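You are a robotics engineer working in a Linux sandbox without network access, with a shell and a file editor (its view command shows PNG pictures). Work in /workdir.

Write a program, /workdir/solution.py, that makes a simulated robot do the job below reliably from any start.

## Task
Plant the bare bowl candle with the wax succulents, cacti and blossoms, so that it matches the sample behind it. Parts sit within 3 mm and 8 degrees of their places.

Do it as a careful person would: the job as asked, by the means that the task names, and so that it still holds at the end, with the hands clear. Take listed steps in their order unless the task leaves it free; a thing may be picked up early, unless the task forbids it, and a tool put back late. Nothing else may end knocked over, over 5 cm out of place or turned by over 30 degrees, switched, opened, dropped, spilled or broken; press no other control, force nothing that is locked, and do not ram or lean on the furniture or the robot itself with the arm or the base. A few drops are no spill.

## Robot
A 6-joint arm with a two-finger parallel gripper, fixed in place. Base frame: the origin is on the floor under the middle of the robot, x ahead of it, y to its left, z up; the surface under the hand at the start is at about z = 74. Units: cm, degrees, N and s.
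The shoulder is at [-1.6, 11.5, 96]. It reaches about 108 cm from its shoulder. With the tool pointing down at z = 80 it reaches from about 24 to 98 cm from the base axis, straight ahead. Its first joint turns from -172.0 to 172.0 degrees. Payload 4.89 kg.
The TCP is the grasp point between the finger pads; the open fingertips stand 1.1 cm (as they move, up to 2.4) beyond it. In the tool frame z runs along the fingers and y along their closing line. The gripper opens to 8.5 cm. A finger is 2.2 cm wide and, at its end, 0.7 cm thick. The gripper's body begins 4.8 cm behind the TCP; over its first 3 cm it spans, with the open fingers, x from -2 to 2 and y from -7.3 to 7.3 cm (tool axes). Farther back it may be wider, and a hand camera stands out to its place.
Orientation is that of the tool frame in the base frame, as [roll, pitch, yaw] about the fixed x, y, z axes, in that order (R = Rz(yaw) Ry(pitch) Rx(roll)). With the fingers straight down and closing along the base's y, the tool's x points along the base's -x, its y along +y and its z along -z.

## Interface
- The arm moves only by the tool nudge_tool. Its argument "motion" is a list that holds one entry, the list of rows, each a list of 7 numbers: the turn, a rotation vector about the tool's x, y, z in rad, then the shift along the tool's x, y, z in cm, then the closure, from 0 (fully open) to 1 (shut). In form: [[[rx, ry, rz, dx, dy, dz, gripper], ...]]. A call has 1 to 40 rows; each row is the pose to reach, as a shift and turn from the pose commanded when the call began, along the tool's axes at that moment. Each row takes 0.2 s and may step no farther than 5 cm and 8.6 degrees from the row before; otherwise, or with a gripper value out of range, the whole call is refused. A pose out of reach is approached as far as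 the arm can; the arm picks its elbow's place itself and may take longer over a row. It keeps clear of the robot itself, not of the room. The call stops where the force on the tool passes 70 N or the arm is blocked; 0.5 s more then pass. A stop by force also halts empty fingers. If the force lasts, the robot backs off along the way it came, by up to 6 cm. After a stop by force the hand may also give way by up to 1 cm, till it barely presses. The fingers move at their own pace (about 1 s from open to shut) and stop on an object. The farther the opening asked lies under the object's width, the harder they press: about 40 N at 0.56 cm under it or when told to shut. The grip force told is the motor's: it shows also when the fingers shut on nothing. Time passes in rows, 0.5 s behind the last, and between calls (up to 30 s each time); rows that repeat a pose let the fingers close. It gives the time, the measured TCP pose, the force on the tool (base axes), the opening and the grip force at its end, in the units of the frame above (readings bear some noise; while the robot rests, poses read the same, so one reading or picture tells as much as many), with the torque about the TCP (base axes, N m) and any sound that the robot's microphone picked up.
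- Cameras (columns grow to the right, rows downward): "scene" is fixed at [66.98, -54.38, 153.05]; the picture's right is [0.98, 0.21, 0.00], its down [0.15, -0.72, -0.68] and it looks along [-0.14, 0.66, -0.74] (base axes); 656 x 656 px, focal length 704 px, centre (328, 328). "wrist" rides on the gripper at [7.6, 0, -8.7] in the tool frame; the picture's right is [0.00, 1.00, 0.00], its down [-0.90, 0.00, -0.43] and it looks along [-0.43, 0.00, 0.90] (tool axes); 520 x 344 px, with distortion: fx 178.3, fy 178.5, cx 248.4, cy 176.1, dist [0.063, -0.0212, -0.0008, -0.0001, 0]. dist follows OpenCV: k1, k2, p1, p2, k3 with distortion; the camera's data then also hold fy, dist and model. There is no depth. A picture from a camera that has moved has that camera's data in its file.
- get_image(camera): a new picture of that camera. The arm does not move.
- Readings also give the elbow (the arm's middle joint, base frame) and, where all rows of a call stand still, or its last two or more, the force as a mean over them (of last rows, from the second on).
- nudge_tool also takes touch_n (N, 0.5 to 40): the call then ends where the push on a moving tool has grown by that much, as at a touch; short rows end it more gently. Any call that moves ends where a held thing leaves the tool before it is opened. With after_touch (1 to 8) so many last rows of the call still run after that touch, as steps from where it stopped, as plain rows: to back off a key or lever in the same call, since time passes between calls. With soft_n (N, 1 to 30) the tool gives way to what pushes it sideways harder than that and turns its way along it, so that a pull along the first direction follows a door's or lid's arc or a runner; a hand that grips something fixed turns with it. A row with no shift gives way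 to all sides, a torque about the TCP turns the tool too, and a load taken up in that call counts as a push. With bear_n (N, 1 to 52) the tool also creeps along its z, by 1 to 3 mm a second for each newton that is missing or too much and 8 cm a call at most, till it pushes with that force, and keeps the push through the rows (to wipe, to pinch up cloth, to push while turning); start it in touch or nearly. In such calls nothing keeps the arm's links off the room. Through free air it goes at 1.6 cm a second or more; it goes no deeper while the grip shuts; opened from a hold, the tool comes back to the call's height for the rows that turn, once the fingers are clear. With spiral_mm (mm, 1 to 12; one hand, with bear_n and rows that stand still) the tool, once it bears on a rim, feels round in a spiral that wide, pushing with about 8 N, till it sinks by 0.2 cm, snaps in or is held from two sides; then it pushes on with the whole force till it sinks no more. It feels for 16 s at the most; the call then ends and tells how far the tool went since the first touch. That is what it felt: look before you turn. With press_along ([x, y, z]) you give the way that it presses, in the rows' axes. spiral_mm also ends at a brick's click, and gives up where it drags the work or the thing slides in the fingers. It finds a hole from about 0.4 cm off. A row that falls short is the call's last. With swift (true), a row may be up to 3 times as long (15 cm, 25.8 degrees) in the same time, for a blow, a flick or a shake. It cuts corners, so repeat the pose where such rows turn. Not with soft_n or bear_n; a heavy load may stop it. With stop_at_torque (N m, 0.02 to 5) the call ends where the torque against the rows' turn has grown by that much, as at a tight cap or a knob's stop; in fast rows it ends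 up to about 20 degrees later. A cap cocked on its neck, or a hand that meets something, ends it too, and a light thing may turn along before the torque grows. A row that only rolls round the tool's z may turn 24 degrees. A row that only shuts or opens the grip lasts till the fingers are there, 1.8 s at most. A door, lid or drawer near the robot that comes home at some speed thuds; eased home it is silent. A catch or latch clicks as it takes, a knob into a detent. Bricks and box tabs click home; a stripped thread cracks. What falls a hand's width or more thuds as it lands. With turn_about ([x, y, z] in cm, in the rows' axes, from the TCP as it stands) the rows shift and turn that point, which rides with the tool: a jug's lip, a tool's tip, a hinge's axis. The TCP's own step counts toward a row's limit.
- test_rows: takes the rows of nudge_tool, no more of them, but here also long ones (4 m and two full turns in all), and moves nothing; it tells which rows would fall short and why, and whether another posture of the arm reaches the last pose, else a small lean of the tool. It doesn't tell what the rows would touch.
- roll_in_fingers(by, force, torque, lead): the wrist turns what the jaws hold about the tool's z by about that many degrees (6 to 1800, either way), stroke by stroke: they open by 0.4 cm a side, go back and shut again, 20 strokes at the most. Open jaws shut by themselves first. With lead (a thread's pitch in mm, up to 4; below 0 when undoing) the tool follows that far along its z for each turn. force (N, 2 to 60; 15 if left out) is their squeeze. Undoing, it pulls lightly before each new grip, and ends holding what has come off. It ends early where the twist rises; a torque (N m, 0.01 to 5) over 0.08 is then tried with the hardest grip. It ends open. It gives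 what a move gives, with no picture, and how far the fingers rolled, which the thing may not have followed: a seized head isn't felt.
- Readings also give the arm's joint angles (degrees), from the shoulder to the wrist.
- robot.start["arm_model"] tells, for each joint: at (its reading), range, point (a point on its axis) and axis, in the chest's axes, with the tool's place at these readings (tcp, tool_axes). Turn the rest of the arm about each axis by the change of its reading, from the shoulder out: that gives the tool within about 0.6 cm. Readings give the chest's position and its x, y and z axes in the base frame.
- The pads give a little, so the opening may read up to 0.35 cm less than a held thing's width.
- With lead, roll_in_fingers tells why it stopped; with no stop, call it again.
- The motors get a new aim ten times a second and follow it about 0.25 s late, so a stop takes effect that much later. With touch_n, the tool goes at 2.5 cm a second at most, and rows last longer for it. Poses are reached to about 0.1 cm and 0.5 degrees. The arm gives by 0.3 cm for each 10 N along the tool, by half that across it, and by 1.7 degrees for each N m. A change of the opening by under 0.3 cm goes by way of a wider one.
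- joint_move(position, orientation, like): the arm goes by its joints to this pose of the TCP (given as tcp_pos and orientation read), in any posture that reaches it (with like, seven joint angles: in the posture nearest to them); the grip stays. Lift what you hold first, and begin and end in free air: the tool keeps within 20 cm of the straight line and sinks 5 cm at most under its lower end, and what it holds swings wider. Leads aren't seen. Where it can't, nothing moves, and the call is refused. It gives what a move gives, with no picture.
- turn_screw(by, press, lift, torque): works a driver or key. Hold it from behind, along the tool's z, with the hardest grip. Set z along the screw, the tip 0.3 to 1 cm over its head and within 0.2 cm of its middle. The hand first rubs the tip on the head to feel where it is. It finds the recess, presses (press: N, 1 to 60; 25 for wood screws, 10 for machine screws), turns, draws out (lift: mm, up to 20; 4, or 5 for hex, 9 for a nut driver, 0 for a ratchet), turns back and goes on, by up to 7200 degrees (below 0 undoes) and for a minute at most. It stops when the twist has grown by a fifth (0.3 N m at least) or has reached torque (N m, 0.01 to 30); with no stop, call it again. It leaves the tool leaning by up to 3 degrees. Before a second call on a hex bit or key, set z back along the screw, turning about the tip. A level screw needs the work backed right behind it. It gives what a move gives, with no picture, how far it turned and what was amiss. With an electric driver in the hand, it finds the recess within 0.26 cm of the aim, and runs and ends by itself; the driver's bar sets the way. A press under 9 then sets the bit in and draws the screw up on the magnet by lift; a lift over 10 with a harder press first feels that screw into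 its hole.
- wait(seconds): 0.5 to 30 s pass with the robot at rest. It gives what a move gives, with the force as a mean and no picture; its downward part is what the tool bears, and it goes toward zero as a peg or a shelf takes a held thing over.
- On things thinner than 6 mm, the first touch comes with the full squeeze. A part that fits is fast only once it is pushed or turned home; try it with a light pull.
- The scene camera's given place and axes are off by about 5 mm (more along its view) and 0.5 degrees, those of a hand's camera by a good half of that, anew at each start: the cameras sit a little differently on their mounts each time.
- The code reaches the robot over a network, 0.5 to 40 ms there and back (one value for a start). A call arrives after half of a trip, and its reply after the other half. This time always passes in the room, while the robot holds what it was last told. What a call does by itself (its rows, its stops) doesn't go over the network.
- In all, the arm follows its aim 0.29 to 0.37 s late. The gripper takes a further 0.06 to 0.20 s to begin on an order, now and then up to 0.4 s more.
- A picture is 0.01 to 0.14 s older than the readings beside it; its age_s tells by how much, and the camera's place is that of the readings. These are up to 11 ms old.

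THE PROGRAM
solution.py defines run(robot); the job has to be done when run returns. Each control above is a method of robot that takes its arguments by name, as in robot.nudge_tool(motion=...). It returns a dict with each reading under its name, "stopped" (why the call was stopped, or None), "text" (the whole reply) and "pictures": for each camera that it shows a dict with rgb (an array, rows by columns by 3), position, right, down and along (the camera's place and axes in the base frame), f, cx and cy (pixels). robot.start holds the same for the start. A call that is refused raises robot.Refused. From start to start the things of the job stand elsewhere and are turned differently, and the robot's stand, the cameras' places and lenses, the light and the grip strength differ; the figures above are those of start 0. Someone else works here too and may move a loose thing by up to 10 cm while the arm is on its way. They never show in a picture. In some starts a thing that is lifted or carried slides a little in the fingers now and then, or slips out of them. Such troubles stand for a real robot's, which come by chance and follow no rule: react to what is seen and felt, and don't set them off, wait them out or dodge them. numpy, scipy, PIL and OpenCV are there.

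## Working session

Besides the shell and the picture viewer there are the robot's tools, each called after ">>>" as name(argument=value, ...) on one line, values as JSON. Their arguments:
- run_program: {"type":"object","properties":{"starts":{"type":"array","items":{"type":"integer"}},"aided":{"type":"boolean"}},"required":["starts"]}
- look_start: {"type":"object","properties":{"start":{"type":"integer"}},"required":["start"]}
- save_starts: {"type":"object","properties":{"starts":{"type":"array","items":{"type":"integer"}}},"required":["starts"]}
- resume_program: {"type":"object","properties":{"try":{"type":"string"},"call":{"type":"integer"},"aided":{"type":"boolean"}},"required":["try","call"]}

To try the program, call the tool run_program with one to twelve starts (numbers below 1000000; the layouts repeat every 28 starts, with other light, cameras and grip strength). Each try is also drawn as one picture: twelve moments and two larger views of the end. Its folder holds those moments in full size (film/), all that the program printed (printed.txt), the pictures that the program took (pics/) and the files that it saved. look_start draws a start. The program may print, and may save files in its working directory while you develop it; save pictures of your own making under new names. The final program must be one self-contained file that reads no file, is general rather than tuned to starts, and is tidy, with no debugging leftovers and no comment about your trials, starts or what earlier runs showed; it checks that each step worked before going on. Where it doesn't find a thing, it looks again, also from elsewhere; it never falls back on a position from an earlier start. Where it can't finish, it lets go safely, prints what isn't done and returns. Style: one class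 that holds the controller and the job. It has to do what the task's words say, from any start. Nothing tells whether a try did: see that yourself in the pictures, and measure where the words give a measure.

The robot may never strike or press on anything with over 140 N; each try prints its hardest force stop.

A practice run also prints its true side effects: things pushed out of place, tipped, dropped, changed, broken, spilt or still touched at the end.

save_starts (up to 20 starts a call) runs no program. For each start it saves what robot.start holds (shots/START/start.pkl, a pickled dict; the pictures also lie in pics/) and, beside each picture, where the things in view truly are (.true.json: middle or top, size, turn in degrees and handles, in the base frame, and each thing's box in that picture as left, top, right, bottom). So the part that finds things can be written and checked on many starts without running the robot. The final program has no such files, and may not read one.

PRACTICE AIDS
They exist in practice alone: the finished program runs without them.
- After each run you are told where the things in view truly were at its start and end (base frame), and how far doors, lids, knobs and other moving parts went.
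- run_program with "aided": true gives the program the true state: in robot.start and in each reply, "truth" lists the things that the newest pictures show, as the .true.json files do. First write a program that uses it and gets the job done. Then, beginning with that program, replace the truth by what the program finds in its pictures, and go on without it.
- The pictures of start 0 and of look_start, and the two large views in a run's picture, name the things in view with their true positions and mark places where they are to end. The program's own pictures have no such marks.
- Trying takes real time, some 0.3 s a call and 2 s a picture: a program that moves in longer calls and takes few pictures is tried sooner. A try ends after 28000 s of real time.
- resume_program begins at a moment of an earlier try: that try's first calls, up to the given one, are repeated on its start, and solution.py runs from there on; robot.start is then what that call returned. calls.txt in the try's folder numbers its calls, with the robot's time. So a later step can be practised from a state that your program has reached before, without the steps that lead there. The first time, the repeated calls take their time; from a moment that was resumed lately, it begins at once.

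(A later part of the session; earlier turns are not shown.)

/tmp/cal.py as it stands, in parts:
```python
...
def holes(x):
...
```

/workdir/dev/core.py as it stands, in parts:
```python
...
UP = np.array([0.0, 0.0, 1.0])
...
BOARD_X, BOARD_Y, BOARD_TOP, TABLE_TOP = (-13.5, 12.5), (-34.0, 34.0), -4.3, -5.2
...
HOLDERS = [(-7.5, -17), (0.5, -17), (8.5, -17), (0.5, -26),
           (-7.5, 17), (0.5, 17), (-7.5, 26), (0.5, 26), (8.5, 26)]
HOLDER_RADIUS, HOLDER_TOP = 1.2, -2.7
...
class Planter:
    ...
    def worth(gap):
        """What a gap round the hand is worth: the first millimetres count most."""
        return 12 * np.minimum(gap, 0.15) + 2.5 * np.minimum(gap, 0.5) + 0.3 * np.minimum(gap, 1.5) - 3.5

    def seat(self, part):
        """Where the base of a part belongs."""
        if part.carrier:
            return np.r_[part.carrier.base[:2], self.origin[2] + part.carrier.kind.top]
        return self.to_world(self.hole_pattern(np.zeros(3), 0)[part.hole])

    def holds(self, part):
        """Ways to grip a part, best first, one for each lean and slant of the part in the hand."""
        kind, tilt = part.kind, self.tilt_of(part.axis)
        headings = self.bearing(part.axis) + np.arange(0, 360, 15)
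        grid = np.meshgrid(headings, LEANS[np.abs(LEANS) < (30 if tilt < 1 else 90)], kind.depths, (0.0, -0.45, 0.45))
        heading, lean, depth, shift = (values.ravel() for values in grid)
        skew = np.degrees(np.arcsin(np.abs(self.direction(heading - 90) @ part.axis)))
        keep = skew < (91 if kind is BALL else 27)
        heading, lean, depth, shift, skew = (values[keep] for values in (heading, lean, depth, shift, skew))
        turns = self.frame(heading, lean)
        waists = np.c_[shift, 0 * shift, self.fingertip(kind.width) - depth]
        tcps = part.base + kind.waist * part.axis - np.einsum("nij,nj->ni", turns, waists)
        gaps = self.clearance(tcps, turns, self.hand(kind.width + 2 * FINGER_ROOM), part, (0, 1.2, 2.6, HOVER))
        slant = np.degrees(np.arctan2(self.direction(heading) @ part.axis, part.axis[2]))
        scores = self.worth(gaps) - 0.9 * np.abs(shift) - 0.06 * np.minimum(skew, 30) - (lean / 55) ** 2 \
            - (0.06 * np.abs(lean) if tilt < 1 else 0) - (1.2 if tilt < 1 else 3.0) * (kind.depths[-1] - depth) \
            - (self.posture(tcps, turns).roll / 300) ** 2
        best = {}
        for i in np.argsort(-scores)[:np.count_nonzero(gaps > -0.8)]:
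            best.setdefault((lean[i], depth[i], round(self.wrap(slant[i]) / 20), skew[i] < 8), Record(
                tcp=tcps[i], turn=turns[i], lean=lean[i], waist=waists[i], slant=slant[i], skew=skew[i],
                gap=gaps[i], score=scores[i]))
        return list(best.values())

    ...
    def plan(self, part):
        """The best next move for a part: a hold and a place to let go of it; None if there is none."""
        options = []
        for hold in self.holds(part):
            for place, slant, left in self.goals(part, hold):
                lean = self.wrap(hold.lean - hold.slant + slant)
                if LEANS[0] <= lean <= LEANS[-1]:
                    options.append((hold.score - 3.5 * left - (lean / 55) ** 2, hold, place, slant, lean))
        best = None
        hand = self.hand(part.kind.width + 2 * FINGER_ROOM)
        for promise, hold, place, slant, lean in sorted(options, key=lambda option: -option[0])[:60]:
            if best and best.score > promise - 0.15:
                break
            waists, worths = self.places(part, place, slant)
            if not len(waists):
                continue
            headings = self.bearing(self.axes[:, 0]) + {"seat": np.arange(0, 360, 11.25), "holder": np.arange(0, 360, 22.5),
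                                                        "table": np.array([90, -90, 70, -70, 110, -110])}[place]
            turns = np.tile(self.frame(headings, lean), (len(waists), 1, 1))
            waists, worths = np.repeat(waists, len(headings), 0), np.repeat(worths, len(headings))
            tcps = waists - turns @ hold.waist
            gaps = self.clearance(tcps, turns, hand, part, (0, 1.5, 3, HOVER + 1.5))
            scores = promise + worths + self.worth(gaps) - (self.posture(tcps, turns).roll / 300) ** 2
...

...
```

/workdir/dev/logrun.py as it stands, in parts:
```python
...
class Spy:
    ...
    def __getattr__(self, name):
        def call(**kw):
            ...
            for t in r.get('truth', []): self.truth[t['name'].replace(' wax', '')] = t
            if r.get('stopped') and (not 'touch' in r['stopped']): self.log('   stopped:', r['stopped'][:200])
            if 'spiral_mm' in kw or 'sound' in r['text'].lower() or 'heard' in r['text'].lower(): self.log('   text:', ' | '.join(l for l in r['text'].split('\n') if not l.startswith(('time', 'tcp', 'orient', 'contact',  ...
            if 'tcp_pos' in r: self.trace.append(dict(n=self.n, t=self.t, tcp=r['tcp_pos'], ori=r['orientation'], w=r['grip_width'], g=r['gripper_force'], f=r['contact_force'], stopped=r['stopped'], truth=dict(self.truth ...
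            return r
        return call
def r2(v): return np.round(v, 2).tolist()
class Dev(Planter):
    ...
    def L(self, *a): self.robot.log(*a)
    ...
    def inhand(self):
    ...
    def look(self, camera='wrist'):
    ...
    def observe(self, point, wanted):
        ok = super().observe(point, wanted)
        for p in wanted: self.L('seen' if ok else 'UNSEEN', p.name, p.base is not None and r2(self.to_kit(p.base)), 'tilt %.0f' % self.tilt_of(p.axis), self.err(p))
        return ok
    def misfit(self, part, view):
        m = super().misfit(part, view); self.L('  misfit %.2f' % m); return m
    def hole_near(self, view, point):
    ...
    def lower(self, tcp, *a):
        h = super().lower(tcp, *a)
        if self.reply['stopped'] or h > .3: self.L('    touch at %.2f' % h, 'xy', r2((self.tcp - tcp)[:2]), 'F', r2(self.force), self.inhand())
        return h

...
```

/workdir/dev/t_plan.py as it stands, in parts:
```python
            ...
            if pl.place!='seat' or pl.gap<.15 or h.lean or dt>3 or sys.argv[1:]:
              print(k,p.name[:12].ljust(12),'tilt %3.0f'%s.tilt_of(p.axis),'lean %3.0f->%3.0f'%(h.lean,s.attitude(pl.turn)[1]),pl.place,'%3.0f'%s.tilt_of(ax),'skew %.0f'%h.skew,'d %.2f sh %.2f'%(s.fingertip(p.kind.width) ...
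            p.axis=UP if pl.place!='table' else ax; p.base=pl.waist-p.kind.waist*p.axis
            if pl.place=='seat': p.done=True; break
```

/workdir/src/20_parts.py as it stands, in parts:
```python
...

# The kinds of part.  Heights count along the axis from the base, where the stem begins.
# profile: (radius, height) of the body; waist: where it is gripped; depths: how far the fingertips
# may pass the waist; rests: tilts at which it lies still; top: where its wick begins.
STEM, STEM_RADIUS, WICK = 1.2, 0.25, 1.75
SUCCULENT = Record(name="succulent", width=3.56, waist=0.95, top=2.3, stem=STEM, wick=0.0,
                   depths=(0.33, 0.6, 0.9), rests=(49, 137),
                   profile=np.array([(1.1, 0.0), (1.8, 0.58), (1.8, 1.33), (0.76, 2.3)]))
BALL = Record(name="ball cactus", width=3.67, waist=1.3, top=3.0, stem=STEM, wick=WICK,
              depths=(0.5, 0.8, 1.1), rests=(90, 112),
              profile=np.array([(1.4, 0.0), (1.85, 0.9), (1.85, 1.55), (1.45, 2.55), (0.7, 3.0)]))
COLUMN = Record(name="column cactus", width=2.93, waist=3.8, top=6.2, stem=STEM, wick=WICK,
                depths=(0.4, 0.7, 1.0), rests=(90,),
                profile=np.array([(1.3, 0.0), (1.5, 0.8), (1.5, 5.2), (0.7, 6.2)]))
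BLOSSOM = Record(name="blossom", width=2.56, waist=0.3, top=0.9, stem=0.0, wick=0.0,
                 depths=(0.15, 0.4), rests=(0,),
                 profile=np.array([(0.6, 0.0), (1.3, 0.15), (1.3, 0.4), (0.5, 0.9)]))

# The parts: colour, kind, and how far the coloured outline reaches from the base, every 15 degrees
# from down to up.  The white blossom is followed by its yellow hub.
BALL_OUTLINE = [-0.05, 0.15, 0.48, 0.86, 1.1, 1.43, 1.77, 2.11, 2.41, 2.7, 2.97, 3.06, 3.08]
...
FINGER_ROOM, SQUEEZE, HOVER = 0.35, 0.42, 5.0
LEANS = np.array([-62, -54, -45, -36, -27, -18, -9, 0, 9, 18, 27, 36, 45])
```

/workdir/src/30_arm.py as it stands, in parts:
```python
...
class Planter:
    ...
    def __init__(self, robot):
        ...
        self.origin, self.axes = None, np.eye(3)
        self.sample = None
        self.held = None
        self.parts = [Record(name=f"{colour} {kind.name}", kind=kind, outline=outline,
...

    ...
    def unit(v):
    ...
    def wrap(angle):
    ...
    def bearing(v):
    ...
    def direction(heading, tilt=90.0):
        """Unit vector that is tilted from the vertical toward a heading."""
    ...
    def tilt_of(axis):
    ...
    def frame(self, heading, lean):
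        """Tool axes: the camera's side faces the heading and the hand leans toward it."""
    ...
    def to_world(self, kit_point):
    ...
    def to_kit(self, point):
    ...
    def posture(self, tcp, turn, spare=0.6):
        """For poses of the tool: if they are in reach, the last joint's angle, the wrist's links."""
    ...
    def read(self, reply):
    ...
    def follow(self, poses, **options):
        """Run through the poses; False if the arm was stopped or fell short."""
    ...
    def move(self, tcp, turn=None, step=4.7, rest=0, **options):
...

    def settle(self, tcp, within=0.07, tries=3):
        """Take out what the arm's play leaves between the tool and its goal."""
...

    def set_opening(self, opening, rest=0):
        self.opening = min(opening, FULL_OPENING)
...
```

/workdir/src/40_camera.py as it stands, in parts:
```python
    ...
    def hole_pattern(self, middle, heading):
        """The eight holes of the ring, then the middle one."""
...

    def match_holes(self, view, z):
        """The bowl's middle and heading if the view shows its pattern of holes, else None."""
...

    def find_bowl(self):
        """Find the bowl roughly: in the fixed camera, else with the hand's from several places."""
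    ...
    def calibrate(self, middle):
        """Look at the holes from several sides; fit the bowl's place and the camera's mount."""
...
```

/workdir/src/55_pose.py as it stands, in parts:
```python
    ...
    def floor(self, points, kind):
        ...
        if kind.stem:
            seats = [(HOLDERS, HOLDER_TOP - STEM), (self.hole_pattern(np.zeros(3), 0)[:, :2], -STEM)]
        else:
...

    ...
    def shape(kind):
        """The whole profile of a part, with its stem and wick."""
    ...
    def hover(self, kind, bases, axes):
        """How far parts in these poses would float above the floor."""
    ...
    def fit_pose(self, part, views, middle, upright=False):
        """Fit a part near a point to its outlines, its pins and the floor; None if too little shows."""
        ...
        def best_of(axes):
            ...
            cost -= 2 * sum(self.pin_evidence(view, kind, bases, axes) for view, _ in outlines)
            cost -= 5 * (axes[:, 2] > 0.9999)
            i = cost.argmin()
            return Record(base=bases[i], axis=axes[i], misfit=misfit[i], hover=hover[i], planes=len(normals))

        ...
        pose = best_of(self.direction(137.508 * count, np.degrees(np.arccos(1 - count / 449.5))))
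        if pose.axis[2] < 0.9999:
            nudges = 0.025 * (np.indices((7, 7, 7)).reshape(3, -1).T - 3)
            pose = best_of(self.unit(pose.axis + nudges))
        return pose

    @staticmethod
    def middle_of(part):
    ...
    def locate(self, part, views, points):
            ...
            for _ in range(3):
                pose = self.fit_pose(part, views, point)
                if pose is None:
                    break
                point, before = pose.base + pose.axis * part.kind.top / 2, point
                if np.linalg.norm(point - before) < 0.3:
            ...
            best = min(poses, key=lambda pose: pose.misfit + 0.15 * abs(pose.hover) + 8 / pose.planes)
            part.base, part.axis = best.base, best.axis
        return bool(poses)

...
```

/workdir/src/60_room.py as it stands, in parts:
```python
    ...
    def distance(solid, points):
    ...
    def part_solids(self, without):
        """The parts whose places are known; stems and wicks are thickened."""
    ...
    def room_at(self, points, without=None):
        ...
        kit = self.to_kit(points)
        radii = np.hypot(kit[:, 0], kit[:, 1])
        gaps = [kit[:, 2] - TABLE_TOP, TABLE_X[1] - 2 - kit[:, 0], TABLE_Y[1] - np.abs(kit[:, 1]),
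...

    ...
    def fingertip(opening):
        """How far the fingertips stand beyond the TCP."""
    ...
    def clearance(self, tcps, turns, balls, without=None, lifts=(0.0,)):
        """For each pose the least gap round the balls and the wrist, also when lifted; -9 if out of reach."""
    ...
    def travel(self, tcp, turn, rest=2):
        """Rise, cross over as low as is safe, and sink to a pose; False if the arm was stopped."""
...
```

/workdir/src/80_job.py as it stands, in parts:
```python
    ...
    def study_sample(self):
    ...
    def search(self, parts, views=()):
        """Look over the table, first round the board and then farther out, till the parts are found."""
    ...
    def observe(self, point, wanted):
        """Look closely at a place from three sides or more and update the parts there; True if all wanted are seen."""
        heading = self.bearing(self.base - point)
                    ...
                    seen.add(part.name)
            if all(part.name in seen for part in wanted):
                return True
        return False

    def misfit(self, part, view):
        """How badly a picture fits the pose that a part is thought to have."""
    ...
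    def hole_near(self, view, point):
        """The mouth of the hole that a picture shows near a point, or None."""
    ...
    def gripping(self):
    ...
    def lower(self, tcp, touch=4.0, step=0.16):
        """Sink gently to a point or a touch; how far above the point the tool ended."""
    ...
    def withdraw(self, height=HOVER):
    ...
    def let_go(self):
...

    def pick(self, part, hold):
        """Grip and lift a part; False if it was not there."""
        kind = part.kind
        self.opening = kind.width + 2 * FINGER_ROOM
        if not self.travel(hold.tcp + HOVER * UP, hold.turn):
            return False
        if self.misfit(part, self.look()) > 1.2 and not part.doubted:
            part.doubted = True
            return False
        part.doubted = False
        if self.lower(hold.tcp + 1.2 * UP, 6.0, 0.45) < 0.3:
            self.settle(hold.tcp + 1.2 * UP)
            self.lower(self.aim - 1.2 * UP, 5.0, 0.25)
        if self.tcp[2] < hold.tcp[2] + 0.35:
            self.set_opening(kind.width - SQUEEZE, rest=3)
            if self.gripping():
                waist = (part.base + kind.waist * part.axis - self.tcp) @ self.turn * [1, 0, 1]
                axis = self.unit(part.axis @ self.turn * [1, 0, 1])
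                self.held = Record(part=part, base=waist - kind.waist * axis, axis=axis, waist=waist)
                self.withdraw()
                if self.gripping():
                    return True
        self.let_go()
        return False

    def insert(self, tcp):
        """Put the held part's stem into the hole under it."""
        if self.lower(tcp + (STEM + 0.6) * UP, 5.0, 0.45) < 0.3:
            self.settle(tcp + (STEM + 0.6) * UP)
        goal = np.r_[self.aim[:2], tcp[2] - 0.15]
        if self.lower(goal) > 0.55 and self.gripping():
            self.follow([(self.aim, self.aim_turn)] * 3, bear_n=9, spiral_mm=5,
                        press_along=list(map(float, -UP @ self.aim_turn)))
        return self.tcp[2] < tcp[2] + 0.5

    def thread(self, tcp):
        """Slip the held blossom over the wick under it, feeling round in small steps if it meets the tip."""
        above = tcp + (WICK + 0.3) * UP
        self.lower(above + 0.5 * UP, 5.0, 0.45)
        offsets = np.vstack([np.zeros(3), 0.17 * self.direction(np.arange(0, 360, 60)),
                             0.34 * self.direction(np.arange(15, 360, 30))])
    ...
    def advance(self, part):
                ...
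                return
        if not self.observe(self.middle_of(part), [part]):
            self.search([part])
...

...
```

View /tmp/o.png

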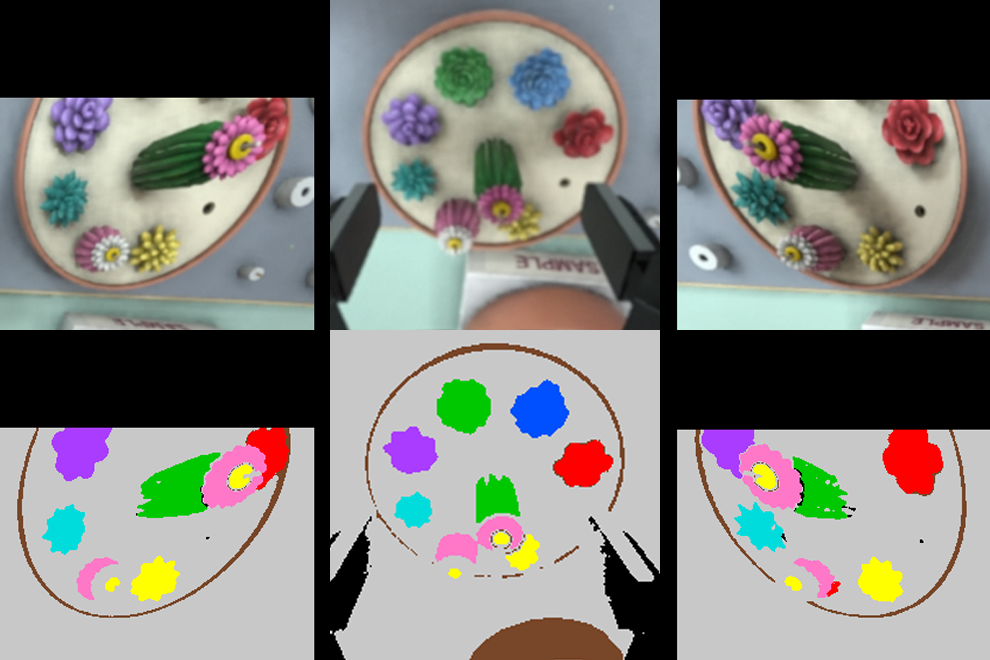

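```bash
cd /workdir && python3 - <<'E'
s=open('src/20_parts.py').read()
a=s.index("# The kinds of part");b=s.index("# The parts: colour")
s=s[:a]+'''# The kinds of part.  Heights count along the axis from the base, where the stem begins.
# profile: (radius, height) of the body; top: where its wick begins; waists: where it can be gripped;
# depths: how far the fingertips may pass a waist; rests: for tilts at which it can be laid down,
# how many moves it still takes from there.
STEM, STEM_RADIUS, WICK = 1.2, 0.25, 1.75
SUCCULENT = Record(name="succulent", width=3.56, top=2.3, stem=STEM, wick=0.0,
                   profile=np.array([(1.1, 0.0), (1.8, 0.58), (1.8, 1.33), (0.76, 2.3)]),
                   waists=(0.95,), depths=(0.33, 0.6, 0.9), rests={49: 2.0, 60: 2.05, 73: 2.3, 137: 3.3})
BALL = Record(name="ball cactus", width=3.67, top=3.0, stem=STEM, wick=WICK,
              profile=np.array([(1.4, 0.0), (1.85, 0.9), (1.85, 1.55), (1.45, 2.55), (0.7, 3.0)]),
              waists=(1.3,), depths=(0.5, 0.8, 1.1), rests={90: 2.0, 112: 3.0})
COLUMN = Record(name="column cactus", width=2.93, top=6.2, stem=STEM, wick=WICK,
                profile=np.array([(1.3, 0.0), (1.5, 0.8), (1.5, 5.2), (0.7, 6.2)]),
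                waists=(3.8, 2.9, 4.8, 2.0, 1.1), depths=(0.4, 0.8), rests={90: 2.0})
BLOSSOM = Record(name="blossom", width=2.56, top=0.9, stem=0.0, wick=0.0,
                 profile=np.array([(0.6, 0.0), (1.3, 0.15), (1.3, 0.4), (0.5, 0.9)]),
                 waists=(0.3,), depths=(0.15, 0.4), rests={0: 1.0, 40: 1.2, 75: 1.6})

'''+s[b:]
open('src/20_parts.py','w').write(s)

s=open('src/30_arm.py').read()
a=s.index("    def settle(");b=s.index("    def set_opening")
s=s[:a]+s[b:]
s=s.replace("        self.sample = None\n","        self.bowl_shift = np.zeros(3)\n        self.sample = None\n")
open('src/30_arm.py','w').write(s)

s=open('src/55_pose.py').read()
s=s.replace("""            cost -= 5 * (axes[:, 2] > 0.9999)
""","")
s=s.replace("""        if pose.axis[2] < 0.9999:
            nudges = 0.025 * (np.indices((7, 7, 7)).reshape(3, -1).T - 3)
            pose = best_of(self.unit(pose.axis + nudges))
        return pose
""","""        pose = best_of(self.unit(pose.axis + 0.025 * (np.indices((7, 7, 7)).reshape(3, -1).T - 3)))
        standing = best_of(UP[None])
        return standing if standing.cost < pose.cost + 5 or self.tilt_of(pose.axis) < 14 else pose
""").replace("hover=hover[i], planes=len(normals))","hover=hover[i], cost=cost[i],\n                          planes=len(normals))")
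s=s.replace("""            part.base, part.axis = best.base, best.axis
""","""            standing = best.axis[2] == 1 and abs(best.hover) < 0.45
            part.base, part.axis = best.base - standing * best.hover * UP, best.axis
""")
s=s.replace("""                pose = self.fit_pose(part, views, point)
                if pose is None:
                    break
""","""                pose = self.fit_pose(part, views, point)
                if pose is None:
                    break
""")
s=s.replace("(self.hole_pattern(np.zeros(3), 0)[:, :2], -STEM)]","(self.to_kit(self.holes())[:, :2], -STEM)]")
open('src/55_pose.py','w').write(s)

s=open('src/40_camera.py').read()
s=s.replace("""    def match_holes(""",'''    def holes(self):
        """The holes of the bowl as it now stands."""
        return self.hole_pattern(self.origin + self.bowl_shift, self.bearing(self.axes[:, 0]))

    def match_holes(''')
open('src/40_camera.py','w').write(s)
s=open('src/60_room.py').read()
s=s.replace("radii = np.hypot(kit[:, 0], kit[:, 1])","radii = np.linalg.norm((points - self.origin - self.bowl_shift)[:, :2], axis=1)")
open('src/60_room.py','w').write(s)
E
cat > src/70_plan.py <<'E'

    # ------------------------------------------------------------------ planning

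    @staticmethod
    def worth(gap):
        """What a gap round the hand is worth: the first millimetres count most."""
        return 12 * np.minimum(gap, 0.15) + 2.5 * np.minimum(gap, 0.5) + 0.3 * np.minimum(gap, 1.5) - 3.5

    def seat(self, part):
        """Where the base of a part belongs."""
        if part.carrier:
            return np.r_[part.carrier.base[:2], self.origin[2] + part.carrier.kind.top]
        return self.holes()[part.hole]

    def holds(self, part):
        """Ways to grip a part, best first: one for each lean, depth and slant of the part in the hand."""
        kind, standing = part.kind, part.axis[2] == 1
        grid = np.meshgrid(self.bearing(part.axis) + np.arange(0, 360, 15), LEANS[np.abs(LEANS) < (30 if standing else 90)],
                           kind.waists[:1 if standing else None], kind.depths, (0.0, -0.45, 0.45))
        grid = np.reshape(grid, (5, -1))
        skew = np.degrees(np.arcsin(np.clip(np.abs(self.direction(grid[0] - 90) @ part.axis), 0, 1)))
        keep = skew <= (90 if kind is BALL else 18 if kind is COLUMN else 36)
        heading, lean, height, depth, shift, skew = np.vstack([grid, skew])[:, keep]
        turns = self.frame(heading, lean)
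        waists = np.c_[shift, 0 * shift, self.fingertip(kind.width) - depth]
        tcps = part.base + np.outer(height, part.axis) - np.einsum("nij,nj->ni", turns, waists)
        gaps = self.clearance(tcps, turns, self.hand(kind.width + 2 * FINGER_ROOM), part, (0, 1.2, 2.6, HOVER))
        slant = np.degrees(np.arctan2(self.direction(heading) @ part.axis, part.axis[2]))
        scores = self.worth(gaps) - 0.9 * np.abs(shift) - 0.07 * np.minimum(skew, 36) - (lean / 55) ** 2 \
            - 0.3 * np.abs(height - kind.waists[0]) - 0.06 * standing * np.abs(lean) \
            - (1.2 if standing else 3.0) * (kind.depths[-1] - depth) - (self.posture(tcps, turns).roll / 300) ** 2
        best = {}
        for i in np.argsort(-scores):
            if gaps[i] > -0.3:
                best.setdefault((lean[i], depth[i], round(slant[i] / 20), skew[i] < 8), Record(
                    tcp=tcps[i], turn=turns[i], lean=lean[i], height=height[i], waist=waists[i],
                    slant=slant[i], skew=skew[i], gap=gaps[i], score=scores[i]))
        return list(best.values())

    def goals(self, part, hold):
        """What a hold is good for: kind of place, slant at release, and moves left after it."""
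        kind, tilt = part.kind, self.tilt_of(part.axis)
        if part.axis[2] == 1:
            return [("seat", 0, 0), ("holder" if kind.stem else "table", 0, 2)]
        goals = [("holder", 0, 1)] if kind.stem and hold.skew < 8 else []
        for rest, left in kind.rests.items():
            goals += [("table", sign * rest, left + 0.5 * (rest > tilt - 15)) for sign in (1, -1)]
        return goals + [("table", hold.slant, 4.5)]

    def places(self, part, hold, place, slant):
        """Where the gripped waist of a part could be put, and what each place is worth."""
        kind = part.kind
        if place == "seat":
            waists = self.seat(part)[None] + hold.height * UP
        elif place == "holder":
            waists = self.to_world([(x, y, HOLDER_TOP + hold.height) for x, y in HOLDERS])
        else:
            down = abs(np.sin(np.radians(slant))), -np.cos(np.radians(slant))
            height = TABLE_TOP + ((self.shape(kind) - [0, hold.height]) @ down).max()
            waists = self.to_world([(x, y, height) for x in (-20, -26) for y in range(-30, 31, 10)])
        room = np.full(len(waists), 6.0)
        if not (place == "seat" and part.carrier):
            for solid in self.part_solids(part):
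                for height in (0.8, kind.top - 0.8):
                    room = np.minimum(room, self.distance(solid, waists + (height - hold.height) * UP) - kind.width / 2)
        worths = 0.4 * np.minimum(room, 3 if place == "holder" else 6) - 0.01 * np.linalg.norm(waists - part.base, axis=1) \
            - 0.05 * np.maximum(np.linalg.norm(waists - self.base, axis=1) - 75, 0)
        free = room > (-0.2 if place == "seat" else 0.3)
        return waists[free], (worths - worths.max())[free]

    def plan(self, part):
        """The best next move for a part: a hold and a place to let go of it; None if there is none."""
        options = []
        for hold in self.holds(part):
            for place, slant, left in self.goals(part, hold):
                lean = self.wrap(hold.lean - hold.slant + slant)
                if LEANS[0] <= lean <= LEANS[-1]:
                    options.append((hold.score - 3.5 * left - (lean / 55) ** 2, hold, place, slant, lean))
        best = None
        hand = self.hand(part.kind.width + 2 * FINGER_ROOM)
        swings = {"seat": np.arange(0, 360, 11.25), "holder": np.arange(0, 360, 30), "table": [90, -90, 65, -65]}
        for promise, hold, place, slant, lean in sorted(options, key=lambda option: -option[0])[:80]:
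            if best and best.score > promise - 0.8:
                break
            waists, worths = self.places(part, hold, place, slant)
            if not len(waists):
                continue
            headings = np.tile(self.bearing(self.axes[:, 0]) + np.array(swings[place]), len(waists))
            waists, worths = np.repeat(waists, len(swings[place]), 0), np.repeat(worths, len(swings[place]))
            turns = self.frame(headings, lean)
            tcps = waists - turns @ hold.waist
            gaps = self.clearance(tcps, turns, hand, part, (0, 1.5, 3, HOVER + 1.5))
            scores = promise + worths + self.worth(gaps) - (self.posture(tcps, turns).roll / 300) ** 2
            if place == "table":
                regrips = self.frame(headings + 180 * (slant > 0), -54)
                scores -= 4 * (self.clearance(waists + UP - regrips @ hold.waist, regrips, hand, part) < 0.5)
            i = scores.argmax()
            if gaps[i] > -0.3 and (best is None or scores[i] > best.score):
                best = Record(hold=hold, place=place, waist=waists[i], turn=turns[i],
                              gap=min(hold.gap, gaps[i]), score=scores[i])
        return best
E
python3 - <<'E'
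s=open('/workdir/src/80_job.py').read()
a=s.index("    def pick(")
s=s[:a]+'''    def pick(self, part, hold):
        """Grip and lift a part; False if it was not there."""
        kind = part.kind
        self.opening = kind.width + 2 * FINGER_ROOM
        if not self.travel(hold.tcp + HOVER * UP, hold.turn):
            return False
        if self.misfit(part, self.look()) > 1.3 and not part.doubted:
            part.doubted = True
            return False
        part.doubted = False
        if self.lower(hold.tcp + 1.0 * UP, 6.0, 0.45) < 0.4 and self.lower(hold.tcp, 5.0, 0.25) < 0.35:
            self.set_opening(kind.width - SQUEEZE, rest=3)
            if self.gripping():
                waist = (part.base + hold.height * part.axis - self.tcp) @ self.turn * [1, 0, 1]
                axis = self.unit(part.axis @ self.turn * [1, 0, 1])
                self.held = Record(part=part, base=waist - hold.height * axis, axis=axis)
                self.withdraw()
                if self.gripping():
                    return True
        self.let_go()
        return False

    def insert(self, tcp):
        """Put the held part's stem into the hole under it, feeling round if it meets the rim."""
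        self.lower(tcp + (STEM + 0.5) * UP, 5.0, 0.45)
        for touch in (4.0, 8.0):
            if self.lower(tcp - 0.1 * UP, touch) < 0.45 or not self.gripping():
                break
        else:
            self.follow([(self.aim, self.aim_turn)] * 3, bear_n=9, spiral_mm=5,
                        press_along=list(map(float, -UP @ self.aim_turn)))
        return self.tcp[2] < tcp[2] + 0.5

    def thread(self, tcp):
        """Slip the held blossom over the wick under it, trying again close by if it meets the tip."""
        above = tcp + (WICK + 0.3) * UP
        self.lower(above + 0.3 * UP, 5.0, 0.45)
        offsets = np.vstack([np.zeros(3), 0.2 * self.direction(np.arange(0, 360, 60)),
                             0.4 * self.direction(np.arange(15, 360, 30))])
        for offset in offsets:
            self.move(above + offset, step=0.4, rest=1)
            if self.lower(tcp + offset - 0.1 * UP, 3.0, 0.14) < 0.6 or not self.gripping():
                break
        return self.tcp[2] < tcp[2] + 0.6

    def put(self, part, plan):
        """Carry the held part to its place and let go; False if it was lost or did not go in."""
        axis = plan.turn @ self.held.axis if plan.place == "table" else UP
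        base = plan.waist - plan.hold.height * axis
        tcp = base - plan.turn @ self.held.base
        placed = self.travel(tcp + (HOVER + 1.5) * UP, plan.turn) and self.gripping()
        if placed and plan.place == "table":
            self.lower(tcp + 0.8 * UP, 5.0, 0.45)
            self.lower(tcp - 0.6 * UP, 3.0, 0.1)
        elif placed and part.kind.stem:
            mouth = self.hole_near(self.look(), base)
            if mouth is not None:
                self.bowl_shift += (mouth - base) * (plan.place == "seat")
                tcp, base = tcp + mouth - base, mouth
            placed = self.insert(tcp)
        elif placed:
            placed = self.thread(tcp)
        placed = placed and self.gripping()
        part.base, part.axis = base, axis
        self.let_go()
        return placed

    # ------------------------------------------------------------------ the job

    def in_place(self, part):
        """A part that stands upright at the right level over its hole or wick sits in it."""
        if part.base is None or part.axis[2] < 1 or not self.ready(part):
            return False
        offset = part.base - self.seat(part)
        return np.hypot(*offset[:2]) < 0.7 and abs(offset[2]) < 0.5

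    @staticmethod
    def ready(part):
        return part.carrier is None or part.carrier.done

    def choose(self):
        """The first part in the order, unless it is hemmed in and a part beside it can go first."""
        waiting = [p for p in self.parts if not p.done and p.base is not None and p.moves < 12 and self.ready(p)]
        for part in waiting[:1]:
            beside = [p for p in waiting if np.linalg.norm(self.middle_of(p) - self.middle_of(part)) < 11
                      or part.hole is not None and np.linalg.norm(self.middle_of(p) - self.seat(part)) < 6]
            gaps = []
            for other in beside if len(beside) > 1 else []:
                plan = self.plan(other)
                gaps.append(plan.gap - 0.02 * other.moves if plan else -9.0)
                if plan and plan.gap > 0.1:
                    return other
            return beside[int(np.argmax(gaps))] if gaps else part
        return None

    def advance(self, part):
        """Look at a part and bring it one move nearer to its place."""
        part.moves += 1
        if part.carrier and not self.inspect([part.carrier]):
            return
        if not self.observe(self.middle_of(part), [part]):
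            self.search([part])
            return
        part.done = self.in_place(part)
        plan = None if part.done else self.plan(part)
        if plan and self.pick(part, plan.hold) and self.put(part, plan) and plan.place == "seat":
            part.done = self.misfit(part, self.look()) < 1.3

    def inspect(self, parts):
        """Check that planted parts sit in their places."""
        seen = self.observe(np.mean([self.middle_of(part) for part in parts], axis=0), parts)
        for part in parts:
            part.done = part.name in seen and self.in_place(part)
        return all(part.done for part in parts)

    def work(self):
        views = self.calibrate(self.find_bowl())
        views += self.study_sample()
        self.search(self.parts, views)
        for _ in range(3):
            while part := self.choose():
                self.advance(part)
            covered = [part.carrier.name for part in self.parts if part.carrier and part.done]
            planted = [part for part in self.parts if part.done and part.name not in covered]
            if not planted or self.inspect(planted):
                return
'''
s=s.replace("update the parts there; True if all wanted are seen.","update the parts there; the names of those seen.")
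s=s.replace("""            if all(part.name in seen for part in wanted):
                return True
        return False
""","""            if all(part.name in seen for part in wanted):
                break
        return seen
""")
s=s.replace("if not self.observe(self.middle_of(part), [part]):","if part.name not in self.observe(self.middle_of(part), [part]):")
open('/workdir/src/80_job.py','w').write(s)
s=open('/workdir/dev/logrun.py').read()
s=s.replace("for p in wanted: self.L('seen' if ok else 'UNSEEN',","for p in wanted:\n          if len(wanted) < 2 or p.name not in ok or not self.in_place(p): self.L('seen' if p.name in ok else 'UNSEEN',")
s=s.replace("(not 'touch' in r['stopped'])","not ('as much as was asked' in r['stopped'] or 'it sank' in r['stopped'])")
s=s.replace("self.L('  misfit %.2f' % m); return m","(m > .9) and self.L('  misfit %.2f' % m); return m")
s=s.replace("        if self.reply['stopped'] or h > .3: self.L('    touch at %.2f' % h, 'xy', r2((self.tcp - tcp)[:2]), 'F', r2(self.force), self.inhand())","        if h > .3: self.L('    touch at %.2f' % h, a, 'xy', r2((self.tcp - tcp)[:2]), self.inhand())")
s=s.replace("[:300])\n            if 'tcp_pos'","[:130])\n            if 'tcp_pos'")
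open('/workdir/dev/logrun.py','w').write(s)
s=open('/workdir/dev/t_plan.py').read()
s=s.replace("p.base=pl.waist-p.kind.waist*p.axis","p.base=pl.waist-h.height*p.axis\n            if p.kind is SUCCULENT and 55<s.tilt_of(p.axis)<80: p.axis=s.direction(s.bearing(p.axis),49); p.base=np.r_[p.base[:2],75.0]").replace("'d %.2f sh","'h',h.height,'d %.2f sh")
open('/workdir/dev/t_plan.py','w').write(s)
E
./build.sh logrun; python3 dev/t_plan.py | grep -v "tilt  [45][0-9].*holder.*gaps 0.[3-9]" | head -50
```

```text
0 red succulen tilt 178 lean -62-> 45 table  73 skew 2 h 0.95 d 0.60 sh -0.45 gaps 0.42 0.31 t 0.9
0 orange ball  tilt 112 lean   0->-22 table  90 skew 0 h 1.3 d 1.10 sh 0.00 gaps 0.59 0.42 t 0.8
0 orange ball  tilt  90 lean  45->-45 holder   0 skew 0 h 1.3 d 1.10 sh 0.45 gaps 0.61 0.61 t 0.8
1 red succulen tilt 134 lean  45->-29 table  60 skew 0 h 0.95 d 0.90 sh 0.45 gaps 0.35 0.21 t 0.6
2 blue succule tilt 137 lean -62-> 15 table  60 skew 0 h 0.95 d 0.90 sh -0.45 gaps 0.43 0.43 t 0.7
3 red succulen tilt 178 lean -62-> 44 table  73 skew 1 h 0.95 d 0.60 sh -0.45 gaps 0.49 0.33 t 1.0
3 teal succule tilt 177 lean -62-> 42 table  73 skew 0 h 0.95 d 0.60 sh -0.45 gaps 0.37 0.35 t 0.8
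3 blue succule tilt 113 lean -18-> 35 table  60 skew 0 h 0.95 d 0.90 sh 0.00 gaps 0.54 0.38 t 0.4
3 green column tilt  89 lean  45->-44 holder   0 skew 0 h 4.8 d 0.80 sh 0.45 gaps 0.52 0.52 t 0.9
6 red succulen tilt 176 lean  45->-62 table  73 skew 4 h 0.95 d 0.60 sh 0.45 gaps 0.39 0.18 t 1.0
12 pink ball ca tilt 141 lean -18-> 33 table  90 skew 0 h 1.3 d 1.10 sh 0.00 gaps 0.49 0.33 t 0.8
12 pink ball ca tilt  90 lean -45-> 45 holder   0 skew 0 h 1.3 d 1.10 sh -0.45 gaps 0.61 0.61 t 0.8
13 green column tilt  90 lean  45->-45 holder   0 skew 0 h 3.8 d 0.80 sh 0.45 gaps 0.51 0.51 t 0.8
14 blue succule tilt 177 lean   0->-42 table 137 skew 3 h 0.95 d 0.60 sh 0.00 gaps 0.52 0.32 t 0.5
14 blue succule tilt 137 lean  18->-59 table  60 skew 0 h 0.95 d 0.90 sh 0.00 gaps 0.31 0.31 t 0.6
14 green column tilt  89 lean  45->-44 holder   0 skew 0 h 3.8 d 0.80 sh 0.45 gaps 0.45 0.45 t 0.7
15 green column tilt  89 lean  45->-44 holder   0 skew 0 h 3.8 d 0.80 sh 0.45 gaps 0.43 0.43 t 0.7
20 red succulen tilt 156 lean -54-> 29 table  73 skew 0 h 0.95 d 0.90 sh -0.45 gaps 0.52 0.29 t 0.9
20 green succul tilt 163 lean   0->-27 table 137 skew 4 h 0.95 d 0.90 sh 0.00 gaps 0.43 0.21 t 0.4
20 green succul tilt 137 lean -62-> 15 table  60 skew 0 h 0.95 d 0.90 sh -0.45 gaps 0.51 0.48 t 0.6
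23 yellow succu tilt  51 lean   0->  1 table  50 skew 12 h 0.95 d 0.90 sh -0.45 gaps 0.20 0.20 t 0.5
23 green column tilt  91 lean  45->-46 holder   0 skew 0 h 3.8 d 0.80 sh 0.45 gaps 0.43 0.43 t 0.7
26 red succulen tilt 178 lean  45->-61 table  73 skew 2 h 0.95 d 0.60 sh 0.45 gaps 0.48 0.18 t 0.8
26 pink ball ca tilt  87 lean  27->-60 holder   0 skew 0 h 1.3 d 1.10 sh 0.45 gaps 0.25 0.25 t 0.6
26 green column tilt  92 lean -54-> 38 holder   0 skew 0 h 1.1 d 0.40 sh -0.45 gaps 0.26 0.26 t 0.6
```

```bash
cd /workdir && ls && wc -l src/*.py solution.py && cat build.sh
```

```text
build.sh
dev
mont.py
pics
runs
shots
solution.py
src
start0
tab.py
tab2.py
    32 src/10_head.py
    48 src/20_parts.py
   138 src/30_arm.py
   172 src/40_camera.py
    72 src/50_colour.py
   193 src/55_pose.py
   113 src/60_room.py
   101 src/70_plan.py
   220 src/80_job.py
  1155 solution.py
  2244 total
#!/bin/bash
cd /workdir
if [ -n "$1" ]; then cat $(ls src/*.py | grep -v 99_) dev/$1.py > solution.py; else cat src/*.py > solution.py; fi
cat $(ls src/*.py | grep -v 99_) > dev/core.py
python3 -c "import ast;ast.parse(open('solution.py').read())"
```

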